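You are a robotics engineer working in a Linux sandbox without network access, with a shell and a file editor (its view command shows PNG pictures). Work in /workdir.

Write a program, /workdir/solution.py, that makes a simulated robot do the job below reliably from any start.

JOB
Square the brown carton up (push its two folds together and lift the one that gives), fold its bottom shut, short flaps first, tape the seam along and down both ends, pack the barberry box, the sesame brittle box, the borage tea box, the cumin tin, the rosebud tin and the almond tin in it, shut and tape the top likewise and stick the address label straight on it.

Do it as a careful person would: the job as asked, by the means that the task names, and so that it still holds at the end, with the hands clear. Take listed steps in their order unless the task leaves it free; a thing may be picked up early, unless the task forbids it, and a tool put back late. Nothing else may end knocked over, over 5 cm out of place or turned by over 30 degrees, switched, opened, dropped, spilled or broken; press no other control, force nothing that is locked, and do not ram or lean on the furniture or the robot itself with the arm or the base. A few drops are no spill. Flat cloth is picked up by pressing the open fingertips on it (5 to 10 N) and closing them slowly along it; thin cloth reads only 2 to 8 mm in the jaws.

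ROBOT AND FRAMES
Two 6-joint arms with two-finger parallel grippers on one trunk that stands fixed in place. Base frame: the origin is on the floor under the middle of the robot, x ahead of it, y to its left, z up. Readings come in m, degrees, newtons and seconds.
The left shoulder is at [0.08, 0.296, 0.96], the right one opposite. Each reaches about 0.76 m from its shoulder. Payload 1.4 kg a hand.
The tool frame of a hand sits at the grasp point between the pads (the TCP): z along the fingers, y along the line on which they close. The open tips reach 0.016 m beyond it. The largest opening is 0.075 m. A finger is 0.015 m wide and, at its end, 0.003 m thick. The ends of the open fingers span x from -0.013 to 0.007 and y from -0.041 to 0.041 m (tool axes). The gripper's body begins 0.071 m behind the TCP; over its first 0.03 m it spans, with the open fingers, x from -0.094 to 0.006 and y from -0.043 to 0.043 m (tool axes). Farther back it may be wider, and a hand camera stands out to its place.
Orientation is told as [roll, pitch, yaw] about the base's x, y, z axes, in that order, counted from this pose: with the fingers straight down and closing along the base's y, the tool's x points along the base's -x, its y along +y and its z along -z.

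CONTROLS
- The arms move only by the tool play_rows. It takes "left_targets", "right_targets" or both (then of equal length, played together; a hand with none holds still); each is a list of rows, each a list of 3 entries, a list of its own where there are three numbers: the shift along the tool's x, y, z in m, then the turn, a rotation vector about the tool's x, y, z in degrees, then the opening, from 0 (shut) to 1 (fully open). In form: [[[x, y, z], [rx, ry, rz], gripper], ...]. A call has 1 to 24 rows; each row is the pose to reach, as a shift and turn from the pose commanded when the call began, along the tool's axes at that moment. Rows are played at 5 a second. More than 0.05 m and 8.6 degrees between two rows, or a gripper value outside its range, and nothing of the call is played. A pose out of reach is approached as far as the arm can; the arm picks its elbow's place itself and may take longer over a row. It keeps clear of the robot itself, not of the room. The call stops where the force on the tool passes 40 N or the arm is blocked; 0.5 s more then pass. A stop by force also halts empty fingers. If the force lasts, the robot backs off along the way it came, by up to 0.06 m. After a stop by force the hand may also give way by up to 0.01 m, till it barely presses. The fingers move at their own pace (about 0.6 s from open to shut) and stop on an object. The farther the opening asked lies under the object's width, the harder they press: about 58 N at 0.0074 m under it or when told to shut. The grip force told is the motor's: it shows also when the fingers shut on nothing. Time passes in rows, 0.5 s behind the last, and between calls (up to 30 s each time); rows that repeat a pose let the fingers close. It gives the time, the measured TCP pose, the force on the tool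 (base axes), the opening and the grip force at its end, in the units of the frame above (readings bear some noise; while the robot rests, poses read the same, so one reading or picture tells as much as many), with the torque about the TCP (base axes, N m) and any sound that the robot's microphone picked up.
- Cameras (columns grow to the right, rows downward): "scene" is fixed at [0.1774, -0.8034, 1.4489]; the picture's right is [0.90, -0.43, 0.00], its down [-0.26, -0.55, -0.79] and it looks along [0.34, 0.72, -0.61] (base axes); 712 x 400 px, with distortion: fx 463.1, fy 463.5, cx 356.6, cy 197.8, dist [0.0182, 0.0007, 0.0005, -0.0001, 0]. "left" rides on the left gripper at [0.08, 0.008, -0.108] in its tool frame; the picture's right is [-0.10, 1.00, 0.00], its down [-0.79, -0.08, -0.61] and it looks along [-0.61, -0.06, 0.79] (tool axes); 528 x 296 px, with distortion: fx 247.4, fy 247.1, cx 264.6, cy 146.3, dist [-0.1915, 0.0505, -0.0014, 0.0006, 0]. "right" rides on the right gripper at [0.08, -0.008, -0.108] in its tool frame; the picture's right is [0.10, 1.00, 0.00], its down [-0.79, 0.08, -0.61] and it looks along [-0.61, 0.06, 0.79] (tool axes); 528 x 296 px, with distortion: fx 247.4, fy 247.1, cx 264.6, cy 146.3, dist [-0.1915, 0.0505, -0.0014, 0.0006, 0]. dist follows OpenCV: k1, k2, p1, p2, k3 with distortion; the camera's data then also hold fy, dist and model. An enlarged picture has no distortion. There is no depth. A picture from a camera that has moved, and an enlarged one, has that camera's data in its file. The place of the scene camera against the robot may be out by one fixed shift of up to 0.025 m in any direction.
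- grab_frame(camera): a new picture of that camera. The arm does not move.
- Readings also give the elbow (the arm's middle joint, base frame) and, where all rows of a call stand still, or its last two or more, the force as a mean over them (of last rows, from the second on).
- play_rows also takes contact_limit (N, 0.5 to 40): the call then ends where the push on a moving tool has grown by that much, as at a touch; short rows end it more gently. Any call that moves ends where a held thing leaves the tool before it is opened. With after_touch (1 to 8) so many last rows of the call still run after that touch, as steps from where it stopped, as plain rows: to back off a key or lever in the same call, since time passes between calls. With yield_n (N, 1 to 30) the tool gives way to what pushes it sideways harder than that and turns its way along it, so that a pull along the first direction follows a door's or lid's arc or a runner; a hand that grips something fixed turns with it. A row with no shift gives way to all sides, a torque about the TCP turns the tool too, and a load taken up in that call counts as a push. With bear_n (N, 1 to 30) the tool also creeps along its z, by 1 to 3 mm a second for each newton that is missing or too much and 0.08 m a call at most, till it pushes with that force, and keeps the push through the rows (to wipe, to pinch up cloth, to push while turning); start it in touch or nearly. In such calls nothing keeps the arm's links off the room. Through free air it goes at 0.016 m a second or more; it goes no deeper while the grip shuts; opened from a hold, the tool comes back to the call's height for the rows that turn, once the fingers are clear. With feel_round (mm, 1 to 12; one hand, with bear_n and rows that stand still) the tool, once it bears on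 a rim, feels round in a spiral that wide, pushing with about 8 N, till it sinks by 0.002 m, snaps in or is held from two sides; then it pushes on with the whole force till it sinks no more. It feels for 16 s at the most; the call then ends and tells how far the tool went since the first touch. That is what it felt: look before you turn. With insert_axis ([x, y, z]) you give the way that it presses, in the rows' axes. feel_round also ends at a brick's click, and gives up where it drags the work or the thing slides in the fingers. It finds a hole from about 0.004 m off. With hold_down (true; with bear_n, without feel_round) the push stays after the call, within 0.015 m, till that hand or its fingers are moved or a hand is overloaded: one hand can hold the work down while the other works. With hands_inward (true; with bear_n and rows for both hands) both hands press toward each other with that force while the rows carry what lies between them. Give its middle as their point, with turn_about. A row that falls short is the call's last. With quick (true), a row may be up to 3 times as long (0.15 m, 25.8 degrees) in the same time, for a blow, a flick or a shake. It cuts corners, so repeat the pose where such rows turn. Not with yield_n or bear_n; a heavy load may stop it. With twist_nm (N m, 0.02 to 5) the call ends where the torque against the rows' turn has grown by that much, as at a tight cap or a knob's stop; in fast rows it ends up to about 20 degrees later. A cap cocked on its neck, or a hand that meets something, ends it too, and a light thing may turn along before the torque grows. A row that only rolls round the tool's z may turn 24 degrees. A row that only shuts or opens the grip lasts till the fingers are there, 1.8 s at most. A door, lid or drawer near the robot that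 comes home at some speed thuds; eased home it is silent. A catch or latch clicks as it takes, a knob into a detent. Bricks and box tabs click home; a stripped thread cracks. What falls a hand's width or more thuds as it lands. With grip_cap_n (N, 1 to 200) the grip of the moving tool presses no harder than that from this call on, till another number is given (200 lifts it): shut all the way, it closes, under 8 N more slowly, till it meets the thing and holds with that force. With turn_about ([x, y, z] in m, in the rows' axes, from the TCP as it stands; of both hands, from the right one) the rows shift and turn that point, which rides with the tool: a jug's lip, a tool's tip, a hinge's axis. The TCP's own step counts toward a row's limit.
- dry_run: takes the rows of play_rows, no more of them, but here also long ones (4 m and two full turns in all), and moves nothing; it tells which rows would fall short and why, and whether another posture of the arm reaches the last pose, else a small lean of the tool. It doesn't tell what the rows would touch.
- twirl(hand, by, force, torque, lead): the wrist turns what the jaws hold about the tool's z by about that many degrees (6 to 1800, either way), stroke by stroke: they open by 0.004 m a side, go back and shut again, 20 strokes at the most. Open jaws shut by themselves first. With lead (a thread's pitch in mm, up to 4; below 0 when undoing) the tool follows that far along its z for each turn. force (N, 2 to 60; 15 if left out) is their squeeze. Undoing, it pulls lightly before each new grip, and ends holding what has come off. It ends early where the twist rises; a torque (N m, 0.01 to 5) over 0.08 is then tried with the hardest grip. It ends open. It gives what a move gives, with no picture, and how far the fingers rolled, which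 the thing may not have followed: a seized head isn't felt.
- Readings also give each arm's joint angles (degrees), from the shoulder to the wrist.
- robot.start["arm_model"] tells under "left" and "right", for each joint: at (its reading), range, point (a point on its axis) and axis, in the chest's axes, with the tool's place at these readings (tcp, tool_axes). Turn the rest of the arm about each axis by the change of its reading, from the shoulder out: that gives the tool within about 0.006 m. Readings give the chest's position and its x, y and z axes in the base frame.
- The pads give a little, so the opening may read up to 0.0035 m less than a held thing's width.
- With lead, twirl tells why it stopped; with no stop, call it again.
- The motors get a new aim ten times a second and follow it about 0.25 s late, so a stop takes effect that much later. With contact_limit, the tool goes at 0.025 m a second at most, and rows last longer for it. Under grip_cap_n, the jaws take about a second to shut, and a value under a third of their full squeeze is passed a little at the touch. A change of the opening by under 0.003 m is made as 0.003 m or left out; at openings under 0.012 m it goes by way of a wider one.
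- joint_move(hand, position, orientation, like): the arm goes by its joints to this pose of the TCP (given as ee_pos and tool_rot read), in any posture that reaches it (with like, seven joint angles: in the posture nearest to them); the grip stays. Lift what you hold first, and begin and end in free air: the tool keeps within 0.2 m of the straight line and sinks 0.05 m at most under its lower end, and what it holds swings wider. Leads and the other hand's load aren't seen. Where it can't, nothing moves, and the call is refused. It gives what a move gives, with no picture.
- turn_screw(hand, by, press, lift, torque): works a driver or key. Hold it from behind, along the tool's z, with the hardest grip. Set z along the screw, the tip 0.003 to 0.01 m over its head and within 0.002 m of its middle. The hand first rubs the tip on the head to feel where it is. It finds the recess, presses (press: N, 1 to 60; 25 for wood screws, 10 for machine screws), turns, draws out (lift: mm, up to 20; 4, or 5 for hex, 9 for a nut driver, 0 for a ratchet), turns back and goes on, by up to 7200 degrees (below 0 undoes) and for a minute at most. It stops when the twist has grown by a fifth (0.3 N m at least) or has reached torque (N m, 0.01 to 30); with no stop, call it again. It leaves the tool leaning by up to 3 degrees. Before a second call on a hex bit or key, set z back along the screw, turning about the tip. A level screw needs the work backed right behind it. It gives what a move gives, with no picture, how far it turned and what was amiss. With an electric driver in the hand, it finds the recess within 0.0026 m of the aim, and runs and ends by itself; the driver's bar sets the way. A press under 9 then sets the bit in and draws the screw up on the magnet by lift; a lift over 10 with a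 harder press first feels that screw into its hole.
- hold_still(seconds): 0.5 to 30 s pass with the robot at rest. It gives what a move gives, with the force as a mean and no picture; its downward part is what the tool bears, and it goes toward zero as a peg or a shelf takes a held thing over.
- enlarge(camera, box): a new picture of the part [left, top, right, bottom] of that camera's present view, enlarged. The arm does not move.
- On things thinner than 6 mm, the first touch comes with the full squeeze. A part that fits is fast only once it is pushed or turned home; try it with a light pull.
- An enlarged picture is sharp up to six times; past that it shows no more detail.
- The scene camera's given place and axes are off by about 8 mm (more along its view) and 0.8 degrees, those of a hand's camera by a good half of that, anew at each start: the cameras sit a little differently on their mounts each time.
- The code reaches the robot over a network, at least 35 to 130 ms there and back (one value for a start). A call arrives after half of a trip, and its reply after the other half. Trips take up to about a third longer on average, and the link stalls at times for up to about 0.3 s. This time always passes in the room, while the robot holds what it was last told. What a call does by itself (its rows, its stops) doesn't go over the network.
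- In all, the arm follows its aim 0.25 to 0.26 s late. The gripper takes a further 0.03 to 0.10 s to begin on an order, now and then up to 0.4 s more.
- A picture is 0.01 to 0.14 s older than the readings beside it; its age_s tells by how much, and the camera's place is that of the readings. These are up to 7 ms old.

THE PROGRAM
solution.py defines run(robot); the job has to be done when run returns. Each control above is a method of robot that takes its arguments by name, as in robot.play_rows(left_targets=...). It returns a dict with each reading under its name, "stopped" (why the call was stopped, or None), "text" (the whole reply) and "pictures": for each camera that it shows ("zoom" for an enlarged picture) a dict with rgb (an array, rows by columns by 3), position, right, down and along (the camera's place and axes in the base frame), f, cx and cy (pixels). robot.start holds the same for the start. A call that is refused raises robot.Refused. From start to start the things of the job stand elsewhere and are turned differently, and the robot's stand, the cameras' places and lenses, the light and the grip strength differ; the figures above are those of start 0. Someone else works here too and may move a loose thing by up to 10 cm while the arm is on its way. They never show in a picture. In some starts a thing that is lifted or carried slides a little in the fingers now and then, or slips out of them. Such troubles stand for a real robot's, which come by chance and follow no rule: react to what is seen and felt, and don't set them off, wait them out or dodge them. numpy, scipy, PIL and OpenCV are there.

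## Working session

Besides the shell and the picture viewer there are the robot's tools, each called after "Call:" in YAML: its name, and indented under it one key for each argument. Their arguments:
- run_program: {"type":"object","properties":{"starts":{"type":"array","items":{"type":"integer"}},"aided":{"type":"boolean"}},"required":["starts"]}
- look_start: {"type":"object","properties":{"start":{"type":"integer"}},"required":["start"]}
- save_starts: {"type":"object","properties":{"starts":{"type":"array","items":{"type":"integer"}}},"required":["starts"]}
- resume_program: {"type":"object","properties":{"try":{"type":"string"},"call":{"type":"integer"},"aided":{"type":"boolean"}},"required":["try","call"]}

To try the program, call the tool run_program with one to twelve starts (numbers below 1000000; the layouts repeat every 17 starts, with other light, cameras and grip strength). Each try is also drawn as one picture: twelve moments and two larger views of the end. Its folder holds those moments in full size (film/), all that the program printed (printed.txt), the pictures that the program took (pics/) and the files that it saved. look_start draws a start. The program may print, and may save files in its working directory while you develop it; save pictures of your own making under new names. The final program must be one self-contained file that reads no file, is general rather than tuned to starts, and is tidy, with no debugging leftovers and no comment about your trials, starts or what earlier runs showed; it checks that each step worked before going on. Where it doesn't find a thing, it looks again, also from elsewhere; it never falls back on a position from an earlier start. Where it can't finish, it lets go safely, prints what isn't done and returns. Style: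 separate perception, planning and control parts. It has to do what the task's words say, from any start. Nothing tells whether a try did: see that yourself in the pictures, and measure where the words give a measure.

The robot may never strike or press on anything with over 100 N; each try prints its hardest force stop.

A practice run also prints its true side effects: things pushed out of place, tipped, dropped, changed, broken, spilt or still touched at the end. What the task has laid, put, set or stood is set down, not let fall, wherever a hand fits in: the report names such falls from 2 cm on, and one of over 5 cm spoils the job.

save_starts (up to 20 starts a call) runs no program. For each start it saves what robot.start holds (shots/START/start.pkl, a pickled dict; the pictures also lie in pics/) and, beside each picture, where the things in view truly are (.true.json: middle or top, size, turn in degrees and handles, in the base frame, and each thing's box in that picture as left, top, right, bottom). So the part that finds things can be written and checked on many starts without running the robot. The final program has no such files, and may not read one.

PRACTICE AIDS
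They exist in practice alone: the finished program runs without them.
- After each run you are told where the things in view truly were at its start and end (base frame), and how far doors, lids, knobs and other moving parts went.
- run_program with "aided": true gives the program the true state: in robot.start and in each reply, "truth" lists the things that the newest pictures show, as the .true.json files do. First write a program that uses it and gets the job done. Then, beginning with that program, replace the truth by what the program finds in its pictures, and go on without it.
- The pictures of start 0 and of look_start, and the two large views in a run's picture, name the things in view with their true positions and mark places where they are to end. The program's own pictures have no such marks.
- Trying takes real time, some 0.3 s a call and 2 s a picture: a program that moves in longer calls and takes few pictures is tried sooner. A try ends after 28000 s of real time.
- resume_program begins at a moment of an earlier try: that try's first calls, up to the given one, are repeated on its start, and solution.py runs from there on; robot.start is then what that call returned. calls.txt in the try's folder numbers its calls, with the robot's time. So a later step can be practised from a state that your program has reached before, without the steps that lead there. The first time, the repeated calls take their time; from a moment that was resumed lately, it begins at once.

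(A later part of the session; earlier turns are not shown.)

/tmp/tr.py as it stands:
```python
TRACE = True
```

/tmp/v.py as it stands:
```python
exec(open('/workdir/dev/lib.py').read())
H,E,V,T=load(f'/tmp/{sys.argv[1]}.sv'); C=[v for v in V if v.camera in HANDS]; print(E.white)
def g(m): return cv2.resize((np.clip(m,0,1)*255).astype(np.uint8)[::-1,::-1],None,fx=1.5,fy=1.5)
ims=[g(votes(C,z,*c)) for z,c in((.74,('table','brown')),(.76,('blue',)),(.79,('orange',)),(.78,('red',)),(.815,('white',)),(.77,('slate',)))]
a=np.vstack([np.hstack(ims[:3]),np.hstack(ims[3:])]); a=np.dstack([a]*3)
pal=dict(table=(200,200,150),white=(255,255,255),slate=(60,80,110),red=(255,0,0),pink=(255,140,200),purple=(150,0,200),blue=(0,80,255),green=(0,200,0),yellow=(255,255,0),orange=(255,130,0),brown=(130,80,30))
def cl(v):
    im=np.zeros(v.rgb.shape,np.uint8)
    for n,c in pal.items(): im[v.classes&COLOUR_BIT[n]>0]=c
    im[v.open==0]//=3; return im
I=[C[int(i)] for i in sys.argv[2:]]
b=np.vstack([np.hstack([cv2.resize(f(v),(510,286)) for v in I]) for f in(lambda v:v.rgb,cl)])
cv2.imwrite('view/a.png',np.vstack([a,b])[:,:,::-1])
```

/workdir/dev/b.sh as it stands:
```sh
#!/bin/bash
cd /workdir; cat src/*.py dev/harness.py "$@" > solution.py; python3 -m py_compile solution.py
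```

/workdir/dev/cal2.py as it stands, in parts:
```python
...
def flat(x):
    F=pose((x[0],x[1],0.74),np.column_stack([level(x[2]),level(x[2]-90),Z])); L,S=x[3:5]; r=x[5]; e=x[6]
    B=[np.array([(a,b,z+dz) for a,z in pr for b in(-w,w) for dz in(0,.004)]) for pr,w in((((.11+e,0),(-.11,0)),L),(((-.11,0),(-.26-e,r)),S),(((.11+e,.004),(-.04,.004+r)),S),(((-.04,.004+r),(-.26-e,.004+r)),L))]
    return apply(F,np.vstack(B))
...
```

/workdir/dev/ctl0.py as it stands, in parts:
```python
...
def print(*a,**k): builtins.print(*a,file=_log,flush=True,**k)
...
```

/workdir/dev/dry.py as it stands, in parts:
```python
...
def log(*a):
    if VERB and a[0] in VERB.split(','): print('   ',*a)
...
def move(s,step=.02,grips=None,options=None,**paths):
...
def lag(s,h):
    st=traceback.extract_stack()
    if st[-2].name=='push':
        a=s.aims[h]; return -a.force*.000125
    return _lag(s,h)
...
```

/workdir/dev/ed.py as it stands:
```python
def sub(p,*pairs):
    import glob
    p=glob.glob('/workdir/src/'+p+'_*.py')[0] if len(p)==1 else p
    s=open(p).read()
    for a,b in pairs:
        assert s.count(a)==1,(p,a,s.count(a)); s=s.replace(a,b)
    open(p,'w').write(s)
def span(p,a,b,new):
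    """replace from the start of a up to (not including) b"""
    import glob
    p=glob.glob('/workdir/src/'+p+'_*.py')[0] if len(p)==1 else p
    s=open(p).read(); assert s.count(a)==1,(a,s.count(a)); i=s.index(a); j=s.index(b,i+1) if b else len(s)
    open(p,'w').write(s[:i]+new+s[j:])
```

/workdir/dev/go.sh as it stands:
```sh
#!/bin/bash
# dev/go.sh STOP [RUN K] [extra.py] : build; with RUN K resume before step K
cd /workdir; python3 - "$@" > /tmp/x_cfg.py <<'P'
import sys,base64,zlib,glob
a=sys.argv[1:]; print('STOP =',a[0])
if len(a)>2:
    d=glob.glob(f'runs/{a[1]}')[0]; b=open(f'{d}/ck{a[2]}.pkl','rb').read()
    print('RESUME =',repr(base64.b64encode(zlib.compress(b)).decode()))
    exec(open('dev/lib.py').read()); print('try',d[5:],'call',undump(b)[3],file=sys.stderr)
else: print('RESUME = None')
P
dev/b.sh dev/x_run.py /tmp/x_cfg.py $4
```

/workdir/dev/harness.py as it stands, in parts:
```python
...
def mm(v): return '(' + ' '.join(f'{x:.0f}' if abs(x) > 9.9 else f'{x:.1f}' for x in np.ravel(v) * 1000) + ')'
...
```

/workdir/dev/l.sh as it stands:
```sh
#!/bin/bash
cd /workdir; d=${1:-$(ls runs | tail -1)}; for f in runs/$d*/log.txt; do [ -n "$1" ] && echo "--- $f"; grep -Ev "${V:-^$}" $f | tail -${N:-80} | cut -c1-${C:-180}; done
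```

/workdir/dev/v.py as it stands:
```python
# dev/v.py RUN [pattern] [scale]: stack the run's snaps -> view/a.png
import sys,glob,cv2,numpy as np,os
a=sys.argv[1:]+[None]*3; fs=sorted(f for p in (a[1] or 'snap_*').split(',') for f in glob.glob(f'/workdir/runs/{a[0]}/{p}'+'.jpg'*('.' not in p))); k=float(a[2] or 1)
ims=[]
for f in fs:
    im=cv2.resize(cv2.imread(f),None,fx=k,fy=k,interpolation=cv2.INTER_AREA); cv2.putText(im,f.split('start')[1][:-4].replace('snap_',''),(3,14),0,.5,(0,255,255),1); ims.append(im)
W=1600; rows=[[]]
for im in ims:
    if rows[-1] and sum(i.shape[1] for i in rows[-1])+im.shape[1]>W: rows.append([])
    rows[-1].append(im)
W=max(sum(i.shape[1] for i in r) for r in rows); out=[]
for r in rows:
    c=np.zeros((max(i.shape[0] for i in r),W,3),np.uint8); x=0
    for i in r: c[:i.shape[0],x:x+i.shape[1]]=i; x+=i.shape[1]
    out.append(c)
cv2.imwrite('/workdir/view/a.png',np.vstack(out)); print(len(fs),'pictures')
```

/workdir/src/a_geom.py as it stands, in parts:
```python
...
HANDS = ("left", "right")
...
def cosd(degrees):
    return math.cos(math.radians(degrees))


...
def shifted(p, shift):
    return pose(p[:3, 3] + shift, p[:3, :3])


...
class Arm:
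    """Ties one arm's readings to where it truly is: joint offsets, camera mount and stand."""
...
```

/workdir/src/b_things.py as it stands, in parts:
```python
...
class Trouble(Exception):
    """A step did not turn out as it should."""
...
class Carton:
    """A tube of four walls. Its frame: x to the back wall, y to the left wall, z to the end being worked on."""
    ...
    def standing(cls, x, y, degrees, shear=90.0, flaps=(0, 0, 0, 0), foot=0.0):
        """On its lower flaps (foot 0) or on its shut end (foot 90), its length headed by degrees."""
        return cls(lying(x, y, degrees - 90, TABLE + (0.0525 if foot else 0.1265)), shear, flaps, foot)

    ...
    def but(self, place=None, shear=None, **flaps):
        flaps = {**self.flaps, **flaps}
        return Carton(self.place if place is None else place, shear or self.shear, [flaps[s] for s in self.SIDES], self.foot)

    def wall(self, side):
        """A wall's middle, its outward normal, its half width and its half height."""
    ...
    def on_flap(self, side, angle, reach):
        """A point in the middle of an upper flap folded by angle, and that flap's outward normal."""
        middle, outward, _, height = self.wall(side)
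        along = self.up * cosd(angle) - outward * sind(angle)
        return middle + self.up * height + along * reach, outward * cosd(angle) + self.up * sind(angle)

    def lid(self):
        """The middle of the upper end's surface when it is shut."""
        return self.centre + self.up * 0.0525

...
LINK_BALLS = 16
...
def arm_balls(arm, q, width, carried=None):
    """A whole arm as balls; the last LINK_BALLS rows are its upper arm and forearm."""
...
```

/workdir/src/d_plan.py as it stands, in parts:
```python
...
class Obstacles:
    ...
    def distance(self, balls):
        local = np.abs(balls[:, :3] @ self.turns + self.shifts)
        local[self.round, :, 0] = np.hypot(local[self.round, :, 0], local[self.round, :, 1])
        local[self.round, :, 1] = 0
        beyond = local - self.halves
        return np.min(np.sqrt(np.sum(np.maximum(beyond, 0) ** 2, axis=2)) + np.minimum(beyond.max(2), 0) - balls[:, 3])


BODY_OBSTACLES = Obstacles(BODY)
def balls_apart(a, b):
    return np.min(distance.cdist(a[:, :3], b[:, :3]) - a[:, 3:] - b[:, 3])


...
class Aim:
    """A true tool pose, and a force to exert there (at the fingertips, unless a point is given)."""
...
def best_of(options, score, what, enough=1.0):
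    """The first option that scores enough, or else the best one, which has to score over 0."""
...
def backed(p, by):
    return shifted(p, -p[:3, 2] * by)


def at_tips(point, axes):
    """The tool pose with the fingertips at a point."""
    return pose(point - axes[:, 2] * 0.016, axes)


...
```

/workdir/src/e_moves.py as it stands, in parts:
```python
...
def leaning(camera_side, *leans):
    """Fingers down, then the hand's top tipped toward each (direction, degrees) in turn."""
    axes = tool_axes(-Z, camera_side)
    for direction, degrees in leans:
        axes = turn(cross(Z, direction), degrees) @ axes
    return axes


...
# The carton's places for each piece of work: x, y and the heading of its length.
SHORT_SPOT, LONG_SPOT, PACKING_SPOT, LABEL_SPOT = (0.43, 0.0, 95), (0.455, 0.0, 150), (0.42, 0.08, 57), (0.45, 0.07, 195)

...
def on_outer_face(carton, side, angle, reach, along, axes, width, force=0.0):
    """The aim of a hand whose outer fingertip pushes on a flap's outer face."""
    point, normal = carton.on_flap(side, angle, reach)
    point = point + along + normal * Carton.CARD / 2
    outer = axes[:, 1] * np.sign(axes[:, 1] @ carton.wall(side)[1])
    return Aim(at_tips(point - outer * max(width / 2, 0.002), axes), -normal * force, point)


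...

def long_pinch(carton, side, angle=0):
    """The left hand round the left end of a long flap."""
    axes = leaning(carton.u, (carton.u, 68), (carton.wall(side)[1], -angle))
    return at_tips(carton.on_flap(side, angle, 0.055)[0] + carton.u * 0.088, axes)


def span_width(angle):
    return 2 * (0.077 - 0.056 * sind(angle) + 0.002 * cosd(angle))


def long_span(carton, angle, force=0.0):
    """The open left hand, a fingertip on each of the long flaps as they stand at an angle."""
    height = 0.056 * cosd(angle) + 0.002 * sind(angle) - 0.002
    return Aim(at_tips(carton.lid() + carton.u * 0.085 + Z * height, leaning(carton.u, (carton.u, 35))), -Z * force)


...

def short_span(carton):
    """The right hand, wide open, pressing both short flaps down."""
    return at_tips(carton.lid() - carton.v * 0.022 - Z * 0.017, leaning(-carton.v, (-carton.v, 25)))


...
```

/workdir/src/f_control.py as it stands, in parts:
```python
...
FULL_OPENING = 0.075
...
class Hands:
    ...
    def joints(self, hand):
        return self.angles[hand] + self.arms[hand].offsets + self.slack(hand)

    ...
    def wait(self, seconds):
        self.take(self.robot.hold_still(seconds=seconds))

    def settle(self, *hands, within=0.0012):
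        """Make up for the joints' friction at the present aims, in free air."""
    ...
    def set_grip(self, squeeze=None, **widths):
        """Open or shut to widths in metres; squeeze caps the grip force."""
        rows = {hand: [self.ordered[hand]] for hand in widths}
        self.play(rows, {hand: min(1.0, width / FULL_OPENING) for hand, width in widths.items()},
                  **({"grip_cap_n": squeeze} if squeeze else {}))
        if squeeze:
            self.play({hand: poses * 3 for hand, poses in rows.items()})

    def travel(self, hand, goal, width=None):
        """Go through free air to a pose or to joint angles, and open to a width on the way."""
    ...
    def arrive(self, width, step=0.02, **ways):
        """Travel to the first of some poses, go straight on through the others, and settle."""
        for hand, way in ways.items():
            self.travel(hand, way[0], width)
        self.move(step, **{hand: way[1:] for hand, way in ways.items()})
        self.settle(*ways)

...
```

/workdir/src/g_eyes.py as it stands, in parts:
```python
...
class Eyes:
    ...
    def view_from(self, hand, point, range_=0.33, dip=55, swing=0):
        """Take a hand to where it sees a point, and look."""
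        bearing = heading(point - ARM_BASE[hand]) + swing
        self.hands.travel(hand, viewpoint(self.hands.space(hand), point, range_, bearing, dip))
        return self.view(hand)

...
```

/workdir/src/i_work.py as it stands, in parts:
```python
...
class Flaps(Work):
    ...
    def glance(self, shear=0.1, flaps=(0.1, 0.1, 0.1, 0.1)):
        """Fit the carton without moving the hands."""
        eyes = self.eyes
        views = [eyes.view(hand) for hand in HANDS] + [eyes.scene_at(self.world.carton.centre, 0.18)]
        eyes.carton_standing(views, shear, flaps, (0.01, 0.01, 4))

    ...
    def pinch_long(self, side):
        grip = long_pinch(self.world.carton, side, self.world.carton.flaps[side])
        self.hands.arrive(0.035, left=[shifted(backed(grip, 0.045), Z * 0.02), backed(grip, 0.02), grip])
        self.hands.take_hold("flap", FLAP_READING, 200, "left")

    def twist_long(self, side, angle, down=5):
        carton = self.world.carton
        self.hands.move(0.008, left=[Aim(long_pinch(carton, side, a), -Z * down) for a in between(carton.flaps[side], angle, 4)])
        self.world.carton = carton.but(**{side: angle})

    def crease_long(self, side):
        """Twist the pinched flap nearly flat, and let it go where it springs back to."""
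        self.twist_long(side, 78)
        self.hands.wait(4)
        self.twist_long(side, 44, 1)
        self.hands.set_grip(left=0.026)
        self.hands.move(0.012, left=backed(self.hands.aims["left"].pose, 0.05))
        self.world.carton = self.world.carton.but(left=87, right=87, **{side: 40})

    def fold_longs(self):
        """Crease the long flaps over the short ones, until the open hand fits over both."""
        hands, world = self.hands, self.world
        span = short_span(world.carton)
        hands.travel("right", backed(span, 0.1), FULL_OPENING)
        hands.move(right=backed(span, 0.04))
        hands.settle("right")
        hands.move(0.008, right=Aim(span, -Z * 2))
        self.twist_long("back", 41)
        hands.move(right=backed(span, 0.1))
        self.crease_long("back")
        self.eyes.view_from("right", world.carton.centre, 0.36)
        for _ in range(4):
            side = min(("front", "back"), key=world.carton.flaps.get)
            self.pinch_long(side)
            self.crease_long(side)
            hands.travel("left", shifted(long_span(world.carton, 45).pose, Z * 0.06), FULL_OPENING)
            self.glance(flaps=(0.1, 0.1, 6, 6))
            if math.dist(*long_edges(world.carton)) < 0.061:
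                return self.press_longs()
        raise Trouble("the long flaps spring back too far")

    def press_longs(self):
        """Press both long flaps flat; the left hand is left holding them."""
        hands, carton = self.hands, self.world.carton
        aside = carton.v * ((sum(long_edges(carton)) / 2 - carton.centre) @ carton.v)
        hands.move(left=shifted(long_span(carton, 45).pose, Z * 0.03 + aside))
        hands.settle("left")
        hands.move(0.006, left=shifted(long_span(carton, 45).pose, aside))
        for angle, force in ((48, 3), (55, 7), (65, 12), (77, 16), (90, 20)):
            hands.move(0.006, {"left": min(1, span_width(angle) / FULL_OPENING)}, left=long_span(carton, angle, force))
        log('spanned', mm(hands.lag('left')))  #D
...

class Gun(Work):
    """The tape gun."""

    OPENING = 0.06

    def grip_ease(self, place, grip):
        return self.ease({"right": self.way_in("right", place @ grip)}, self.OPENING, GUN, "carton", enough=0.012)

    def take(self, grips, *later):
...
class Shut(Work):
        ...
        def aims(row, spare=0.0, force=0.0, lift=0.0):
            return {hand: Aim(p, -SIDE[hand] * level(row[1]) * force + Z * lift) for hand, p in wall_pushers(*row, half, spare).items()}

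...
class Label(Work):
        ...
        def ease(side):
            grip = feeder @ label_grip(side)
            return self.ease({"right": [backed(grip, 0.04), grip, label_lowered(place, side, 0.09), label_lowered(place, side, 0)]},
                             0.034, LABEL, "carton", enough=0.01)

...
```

```bash
cd /workdir && cat > /tmp/t.py <<'E'
exec(open('dev/lib.py').read())
A={h:Arm(h) for h in HANDS}
def bl(h,p,w): q,m=A[h].joints(p); return arm_balls(A[h],q,w),m
def sp(c,angle,along,cam,pitch,up=0):
    return at_tips(c.lid()+c.u*along+Z*(.056*cosd(angle)+up), leaning(c.u*cam,(c.u,pitch)))
for foot in (0,90):
  c=Carton.standing(.46,0,150,foot=foot); r=[]
  L1=[bl('left',p,.003)[0] for p in (long_pinch(c,'front',58),long_pinch(c,'front',41),backed(long_pinch(c,'front',41),.05))]
  L2=[bl('left',shifted(long_span(c,90).pose,Z*z),.042)[0] for z in (0,.04)]
  for along,cam,pitch in itertools.product((-.07,-.05,-.03,0),(1,-1),range(-40,41,10)):
    R=[bl('right',sp(c,a,along,cam,pitch,up),w) for a,w,up in((41,.075,.05),(41,.075,0),(90,.042,0),(90,.042,.06))]
    m=min(x[1] for x in R); d1=min(balls_apart(a,b[0]) for a in L1 for b in R[:2]); d2=min(balls_apart(a,b[0]) for a in L2 for b in R[2:])
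    r.append((min(m/10,d1/.02,d2/.02),along,cam,pitch,round(m),round(d1*1e3),round(d2*1e3)))
  print(foot,[t[1:] for t in sorted(r)[::-1][:8]])
  for x in(.455,.47):
    c=Carton.standing(x,0,150,foot=foot)
    print([(s,a,round(A['left'].joints(p)[1]),round(1e3*BODY_OBSTACLES.distance(bl('left',p,.003)[0][:-LINK_BALLS]))) for s,a in (('back',60),('back',64),('back',68),('front',54),('front',58)) for p in [long_pinch(c,s,a)]])
E
python3 /tmp/t.py
```

```text
0 [(-0.05, 1, 40, -17, -10, -33), (-0.05, -1, 20, -17, 33, -40), (0, 1, 40, -11, -14, -41), (-0.03, -1, 20, -15, 16, -42), (-0.07, 1, 40, -21, 8, -15), (-0.07, -1, 20, -22, 50, -26), (-0.07, -1, 40, 10, 9, -45), (0, -1, 20, -16, 2, -46)]
[('back', 60, 27, 87), ('back', 64, 26, 76), ('back', 68, 26, 66), ('front', 54, 21, 38), ('front', 58, 19, 37)]
[('back', 60, 28, 93), ('back', 64, 28, 83), ('back', 68, 27, 71), ('front', 54, 23, 50), ('front', 58, 22, 49)]
90 [(-0.07, 1, 30, -6, 23, -9), (-0.07, 1, 40, 15, 8, -15), (-0.07, -1, 10, -10, 66, 0), (-0.05, -1, 10, -10, 49, -19), (-0.05, 1, 30, -1, 4, -24), (-0.07, -1, 20, 7, 50, -26), (-0.03, -1, 0, -14, 50, -6), (-0.03, 1, 20, -12, -3, -29)]
[('back', 60, 14, 22), ('back', 64, 10, 10), ('back', 68, 5, -2), ('front', 54, 10, 23), ('front', 58, 5, 23)]
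[('back', 60, 15, 21), ('back', 64, 10, 10), ('back', 68, 6, -3), ('front', 54, 12, 38), ('front', 58, 7, 38)]
```

```bash
cd /workdir && cat > /tmp/e.py <<'E'
exec(open('dev/ed.py').read())
span('i','    def crease_long(self','class Gun(Work)','''    def crease_long(self, side):
        """Twist the pinched flap as far as the arm allows, and let it go where it springs back to."""
        hands, carton = self.hands, self.world.carton
        angle = best_of(range(76, 52, -3), lambda a: self.ease({"left": [long_pinch(carton, side, a)]}, 0, "carton"), "creasing a flap", 0.5)
        self.twist_long(side, angle)
        hands.wait(3)
        self.twist_long(side, angle * 0.56, 1)
        hands.set_grip(left=0.026)
        hands.move(0.012, left=backed(hands.aims["left"].pose, 0.05))
        self.world.carton = carton.but(left=85, right=85, **{side: angle * 0.52})
        log('creased', side, angle)  #D

    def fold_longs(self):
        """Crease the long flaps over the short ones, and press them flat."""
        hands, world = self.hands, self.world
        span = short_span(world.carton)
        hands.travel("right", backed(span, 0.1), FULL_OPENING)
        hands.move(right=backed(span, 0.04))
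        hands.settle("right")
        hands.move(0.008, right=Aim(span, -Z * 2))
        self.twist_long("back", 41)
        hands.move(right=backed(span, 0.1))
        self.crease_long("back")
        self.eyes.view_from("right", world.carton.centre, 0.36)
        self.pinch_long("front")
        self.crease_long("front")
        self.press_longs()

    def press_longs(self):
        """Push both long flaps flat, the hands' sideways forces cancelling; the left hand is left holding both."""
        hands = self.hands
        hands.travel("left", shifted(long_pushers(self.world.carton, 25)["left"].pose, Z * 0.06), SPAN)
        self.glance(flaps=(0.1, 0.1, 6, 6))
        carton = self.world.carton
        start = long_pushers(carton, min(carton.flaps.values()) - 10)
        hands.arrive(None, left=[shifted(start["left"].pose, Z * 0.05), start["left"].pose])
        hands.arrive(0, right=[shifted(start["right"].pose, Z * 0.02 - carton.v * 0.03), start["right"].pose])
        for angle, force in ((36, 0), (46, 3), (57, 6.5), (70, 8.5), (80, 9), (90, 10)):
            hands.move(0.006, **long_pushers(carton, angle, force))
        hands.move(0.006, left=Aim(long_span(carton), -Z * 13), right=hands.aims["right"])
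        hands.move(0.008, left=Aim(long_span(carton), -Z * 20), right=hands.aims["right"].pose)
        hands.move(right=backed(hands.aims["right"].pose, 0.1))
        log('spanned', mm(hands.lag('left')))  #D
        self.world.carton = carton.but(left=90, right=90, front=90, back=90)
        if np.linalg.norm(hands.lag("left")) > 0.015:
            raise Trouble("the long flaps do not go down")
        self.eyes.view_from("right", carton.centre, 0.36)
        self.glance()


''')
span('e','def span_width(','def short_span(','''def long_pushers(carton, angle, force=0.0):
    """The left hand on the back flap, its free finger raised, and the right hand a little ahead on the front flap."""
    left, right = leaning(carton.u, (carton.u, 35), (carton.v, 25)), leaning(carton.u, (carton.u, -22), (-carton.v, 40))
    return {"left": on_outer_face(carton, "back", angle, 0.056, carton.u * 0.085, left, SPAN, force),
            "right": on_outer_face(carton, "front", min(90, angle + 5), 0.058, carton.u * 0.04, right, 0, force)}


def long_span(carton):
    """The left hand with a fingertip on each of the shut long flaps."""
    return at_tips(carton.lid() + carton.u * 0.085, leaning(carton.u, (carton.u, 35)))


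''')
sub('e',('# Flaps\n\n','# Flaps\n\nSPAN = 0.042\n\n\n'))
E
python3 /tmp/e.py; python3 dev/dry.py 5 24 13 2>&1 | tail -8; dev/go.sh 20 '080*' 18 /tmp/tr.py
```

```text
13 23s calls 390   7: tape:258 arms 9   8: turn_over:300 rreach 1   18: fold_longs:154>pinch_long:122 lbody -11; fold_longs:155>crease_long:138 lbody -15   19: tape:258 arms 9try 080_start13 call 647
```

```bash
cd /workdir && cat > /tmp/e.py <<'E'
exec(open('dev/ed.py').read())
sub('i',('''        grip = long_pinch(self.world.carton, side, self.world.carton.flaps[side])
        self.hands.arrive(0.035, left=[shifted(backed(grip, 0.045), Z * 0.02), backed(grip, 0.02), grip])
''','''        carton = self.world.carton
        self.hands.arrive(0.035, left=[long_pinch(carton, side, carton.flaps[side], clear) for clear in (0.045, 0.015, 0)])
'''),('hands.move(0.012, left=backed(hands.aims["left"].pose, 0.05))','hands.move(0.012, left=long_pinch(carton, side, angle * 0.56, 0.045))'))
span('e','def long_pinch(','def long_pushers(','''def long_pinch(carton, side, angle=0, clear=0.0):
    """The left hand round the left end of a long flap, or some way clear of it."""
    axes = leaning(carton.u, (carton.u, 68), (carton.wall(side)[1], -angle))
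    return at_tips(carton.on_flap(side, angle, 0.055 + clear * 0.9)[0] + carton.u * (0.088 + clear * 0.4), axes)


''')
sub('e',('(0.455, 0.0, 150)','(0.46, 0.0, 150)'))
E
python3 /tmp/e.py; python3 dev/dry.py 5 24 13 2>&1 | tail -8; dev/go.sh 20 '080*' 18 /tmp/tr.py
```

```text
13 21s calls 390   7: tape:258 arms 9   8: turn_over:300 rreach 1   19: tape:258 arms 9try 080_start13 call 647
```

Call:
resume_program:
  try: "080_start13"
  call: 647
  aided: true

```text
start 13: the program ran to its end; ended at 1446 s after 214 calls; force stops 0; side effects: none; picture: runs/081_start13/film.png
truly, at the start (base frame, m): brown carton middle [0.398, 0.084, 0.742], turned -90.0 degrees; barberry box middle [0.627, 0.404, 0.758], turned -34.0 degrees; brown carton inside top [0.353, 0.084, 0.818], turned -90.0 degrees; sesame brittle box middle [0.387, 0.292, 0.755], turned 38.0 degrees; borage tea box middle [0.587, 0.266, 0.76], turned -62.0 degrees; cumin tin middle [0.424, 0.397, 0.759], turned -56.0 degrees; rosebud tin middle [0.282, 0.316, 0.76], turned 137.0 degrees; almond tin middle [0.305, 0.409, 0.76], turned -60.0 degrees; address label middle [0.558, -0.449, 0.815], turned -81.0 degrees; brown carton back bottom flap middle [0.308, -0.065, 0.751], turned to 0.0 degrees (shut 90.0, open 0.0); brown carton right bottom flap middle [0.311, -0.1, 0.744], turned to -0.0 degrees (shut 90.0, open 0.0); brown carton front bottom flap middle [0.309, 0.085, 0.742], turned to 0.0 degrees (shut 90.0, open 0.0); brown carton left bottom flap middle [0.313, 0.12, 0.748], turned to 0.0 degrees (shut 90.0, open 0.0); brown carton back wall middle [0.397, -0.066, 0.751], turned to 178.0 degrees (shut 90.0, open 0.0); brown carton right wall middle [0.396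, -0.101, 0.744], turned to 2.0 degrees (shut 90.0, open 0.0); brown carton left wall middle [0.398, 0.119, 0.748], turned to 2.0 degrees (shut 90.0, open 0.0)
truly, at the end (base frame, m): brown carton middle [0.414, -0.067, 0.792], turned 148.0 degrees; address label middle [0.558, -0.449, 0.815], turned -81.0 degrees; red tape gun middle [0.31, -0.547, 0.769], turned 35.0 degrees; label feeder middle [0.584, -0.444, 0.777], turned -81.0 degrees
truly, parts that move: brown carton back bottom flap turns from 90 (shut) to 0 (open) degrees: 0 at the start, 0 to 0 on the way, 0 at the end; brown carton right bottom flap turns from 90 (shut) to 0 (open) degrees: -0 at the start, -0 to -0 on the way, -0 at the end; brown carton front bottom flap turns from 90 (shut) to 0 (open) degrees: 0 at the start, 0 to 90 on the way, 90 at the end; brown carton left bottom flap turns from 90 (shut) to 0 (open) degrees: 0 at the start, 0 to 89.9 on the way, 89.7 at the end; brown carton back wall turns from 90 (shut) to 0 (open) degrees: 178 at the start, 90.1 to 178 on the way, 90.2 at the end; brown carton right wall turns from 90 (shut) to 0 (open) degrees: 2 at the start, 2 to 89.9 on the way, 89.8 at the end; brown carton left wall turns from 90 (shut) to 0 (open) degrees: 2 at the start, 2 to 89.9 on the way, 89.8 at the end; brown carton back top flap turns from 90 (shut) to 0 (open) degrees: 0.2 at the start, -0.4 to 90.3 on the way, 90.3 at the end
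```

```bash
cd /workdir && V='  roll:|pinch_long|view_from|  pick|  put|  park' N=90 dev/l.sh | cut -c1-120 | sed 's/ t90//; s/ b:[-0-9,]*//'; python3 dev/v.py '081*' 'snap_*' 0.8
```

```text
[647] == 18 fold the long top flaps t=1223
[649]   fold_longs:2217 R(1.2 -2.5 -2.4) C(411 -69 792) y149 sh88 t:72,71,0,0
[651]   fold_longs:2218 R(-0.7 0.4 -4.3) C(411 -69 792) y149 sh88 t:72,71,0,0
[653]   fold_longs:2219 R(-0.2 0.1 -0.9) C(411 -69 792) y149 sh88 t:72,73,0,0
[655]   fold_longs:2220 R(11 8.2 -8.6) C(411 -69 792) y149 sh88 t:87,95,-1,0
[657]   twist_long:2198 L(2.7 -2.0 -1.5) C(411 -69 792) y149 sh88 t:87,95,-1,40
[659]   fold_longs:2222 R(1.8 -1.7 7.6) C(411 -69 792) y149 sh88 t:83,88,-2,40
[661]   twist_long:2198 L(3.8 -1.8 -0.7) C(411 -70 792) y149 sh88 t:87,89,-2,63
[664]   twist_long:2198 L(3.2 0.8 0.5) C(412 -72 792) y149 sh88 t:82,88,-2,36
[666]   crease_long:2208 L(2.7 0.3 1.0) C(411 -72 792) y149 sh88 t:82,88,-2,34
[668]   crease_long:2209 L(0.7 -1.3 3.7) C(411 -72 792) y149 sh88 t:82,88,-2,34
[668] creased back 64
[683]   twist_long:2198 L(-2.2 -1.6 -1.5) C(414 -68 792) y149 sh90 t:88,88,57,26
[686]   twist_long:2198 L(-2.6 -2.8 -0.0) C(414 -68 792) y148 sh90 t:85,85,32,26
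[688]   crease_long:2208 L(0.5 -4.0 6.3) C(414 -68 792) y148 sh90 t:84,84,30,26
[690]   crease_long:2209 L(0.9 1.0 1.2) C(414 -68 792) y148 sh90 t:84,84,30,26
[690] creased front 58
[692]   press_longs:2232 L(-0.4 -0.0 -2.0) C(414 -68 792) y148 sh90 t:84,84,30,26
[695] FIT (462 -5.4) [148.2  90.1  85.   85.   30.5  26.1] moved (5.4 -0.7) n520 s0.95 err (7.9 -2.9 0.5) 0.2d
[697]   press_longs:2236 L(1.1 1.1 -2.1) C(414 -68 792) y148 sh90 t:84,84,30,26
[699]   press_longs:2236 L(-0.9 2.0 -3.6) C(414 -68 792) y148 sh90 t:84,84,30,26
[701]   press_longs:2236 L(0.8 -0.1 -1.2) C(414 -68 792) y148 sh90 t:84,84,30,26
[703]   press_longs:2236 L(0.7 0.3 0.6) C(414 -68 792) y148 sh90 t:84,84,30,26
[705]   press_longs:2237 R(1.0 -2.2 -0.7) C(414 -68 792) y148 sh90 t:84,84,30,26
[707]   press_longs:2237 R(0.9 1.8 -2.6) C(414 -68 792) y148 sh90 t:84,84,30,26
[709]   press_longs:2237 R(-2.0 0.5 -1.3) C(414 -68 792) y148 sh90 t:84,84,30,26
[711]   press_longs:2237 R(-1.3 -0.2 -0.1) C(414 -68 792) y148 sh90 t:84,84,30,26
[713]   press_longs:2237 R(-0.5 -0.3 -0.2) C(414 -68 792) y148 sh90 t:84,84,30,26
[715]   press_longs:2239 L(-5.5 -3.4 -0.4) R(6.2 3.2 0.1) C(414 -67 792) y148 sh90 t:86,86,38,34
[717]   press_longs:2239 L(-4.2 -2.2 0.5) R(5.6 2.0 0.8) C(414 -67 792) y148 sh90 t:87,87,50,47
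[719]   press_longs:2239 L(-3.2 -1.7 2.2) R(4.6 0.2 4.1) C(414 -67 792) y148 sh90 t:88,88,66,61
[721]   press_longs:2239 L(-3.2 -2.0 4.8) R(4.2 0.8 11) C(414 -67 792) y148 sh90 t:90,90,88,78
[723]   press_longs:2239 L(-3.9 -3.1 5.7) R(4.6 2.6 3.5) C(414 -67 792) y148 sh90 t:90,90,90,90
[725]   press_longs:2239 L(-5.0 -3.9 -3.7) R(5.1 2.3 -1.3) C(414 -67 792) y148 sh90 t:90,90,90,90
[727]   press_longs:2240 L(-3.5 -3.3 -2.0) R(5.0 2.2 -1.6) C(414 -67 792) y148 sh90 t:90,90,90,90
[729]   press_longs:2241 L(-1.1 -4.8 1.7) R(1.4 -1.6 -3.7) C(414 -67 792) y148 sh90 t:90,90,90,90
[731]   press_longs:2242 R(4.0 -3.0 8.2) C(414 -67 792) y148 sh90 t:90,90,90,90
[731] spanned (-1.2 -4.8 1.6)
[737] FIT (462 -2.5) [148.3  90.1  90.   90.   90.   90. ] moved (0.1 2.9) n386 s0.88 err (8.0 -1.1 0.5) 0.3d
[738] done 18 C(450 -4.0 748) y148 sh90 t:90,90,90,90
[738] == 19 tape the top t=1310
[741] SPOT True tape 9,-2,0.2d
[744] SPOT True tape 9,-3,0.1d
[759]   tape:2322 R(2.8 1.8 -5.1) C(414 -67 792) y148 sh90 t:90,90,90,90
[761] roll (-138 -55) (0, 0, 0) (-2.7 2.0 -1.9) 
[763] roll (-138 -55) (0, 0, 0) (-2.7 2.0 -1.5) 
[765] roll (-126 -55) (0, 5.5, 0) (-0.7 -0.4 3.4) heard: rip
[767] roll (-126 -43) (0, 5.5, 0) (-1.0 0.2 8.0) heard: snap, rip
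[769] roll (-126 -32) (0, 5.5, 0) (-0.6 0.5 4.5) heard: rip
[771] roll (-126 -20) (0, 5.5, 0) (-0.5 -0.2 1.1) heard: rip
[773] roll (-126 -8.0) (0, 5.5, 0) (-0.3 -0.0 4.0) 
[775] roll (-126 2.0) (0, 3, 0) (-28 0.1 -7.0) 
[777] roll (-123 12) (0, 1, 0) (-21 3.4 1.4) 
[779] roll (-113 17) (0, 0, 0) (-3.0 -0.0 -2.3) 
[781] roll (-102 15) (0, 0, 1) (-1.0 2.7 5.9) 
[783] roll (-100 12) (0, 0, 9) (3.6 -1.0 2.7) heard: rip
[785] roll (-83 12) (0, 0, 9) (15 -3.6 2.0) 
[787] roll (-67 12) (0, 0, 9) (14 -3.2 2.0) heard: rip
[789] roll (-50 12) (0, 0, 9) (6.9 -3.5 2.0) heard: rip
[791] roll (-33 12) (0, 0, 9) (5.4 -1.8 1.9) heard: rip
[793] roll (-17 12) (0, 0, 9) (3.4 -0.3 1.8) heard: rip
[795] roll (0.0 12) (0, 0, 9) (1.0 -1.3 1.8) heard: rip
[797]   tape:2328 L(-2.0 -3.8 7.7) C(414 -67 792) y148 sh90 t:90,90,90,90
[799]   tape:2329 L(1.0 -0.5 0.1) C(414 -67 792) y148 sh90 t:90,90,90,90
[801] roll (14 12) (8.571428571428573, 0, 8) (-6.3 0.1 1.9) heard: rip, rip
[803] roll (29 12) (17.142857142857146, 0, 8) (-7.7 1.1 1.5) heard: rip
[805] roll (43 12) (25.71428571428572, 0, 8) (-4.8 1.3 1.0) 
[807] roll (57 12) (34.28571428571429, 0, 8) (-6.7 3.0 0.9) heard: rip
[809] roll (71 12) (42.857142857142854, 0, 8) (-2.7 3.2 -0.4) heard: rip
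[811] roll (86 12) (51.42857142857144, 0, 8) (0.8 2.0 -0.2) 
[813] roll (100 12) (54, 0, 8) (1.2 2.8 0.5) heard: rip
[815] roll (110 14) (54, 0, 1) (-5.5 -0.4 5.3) 
[817] roll (124 14) (54, 0, 0) (-4.0 -3.6 -1.4) 
[819] roll (131 -2.0) (54, 0, 0) (-3.4 -6.5 -3.7) 
[821] roll (131 -17) (54, 0, 0) (-1.7 -2.5 -2.2) 
[823] roll (126 -19) (54, -2, 0) (0.8 1.2 -2.4) heard: rip
[825] roll (126 -20) (52, -5.5, 0) (2.9 -0.1 -3.8) 
[827] roll (126 -33) (52, -5.5, 0) (2.2 -1.4 -8.6) heard: rip
[829] roll (126 -45) (52, -5.5, 0) (2.7 -3.0 -7.0) 
[831] roll (126 -58) (52, -5.5, 0) (2.3 -2.7 -4.0) heard: rip, snap, rip
[833] roll (126 -58) (46, -5.5, 0) (2.4 -4.1 2.2)
[835] roll (126 -58) (40, -5.5, 0) (2.0 -4.0 1.7) heard: snap
[837] roll (151 -55) (40, 0, 0) (1.2 6.5 12) 
[839]   tape:2338 L(1.8 1.2 7.4) R(-2.2 -1.2 1.9) C(414 -67 792) y148 sh90 t:90,90,90,90
[861] done 19 C(450 -4.0 748) y148 sh90 t:90,90,90,90
2 pictures
```

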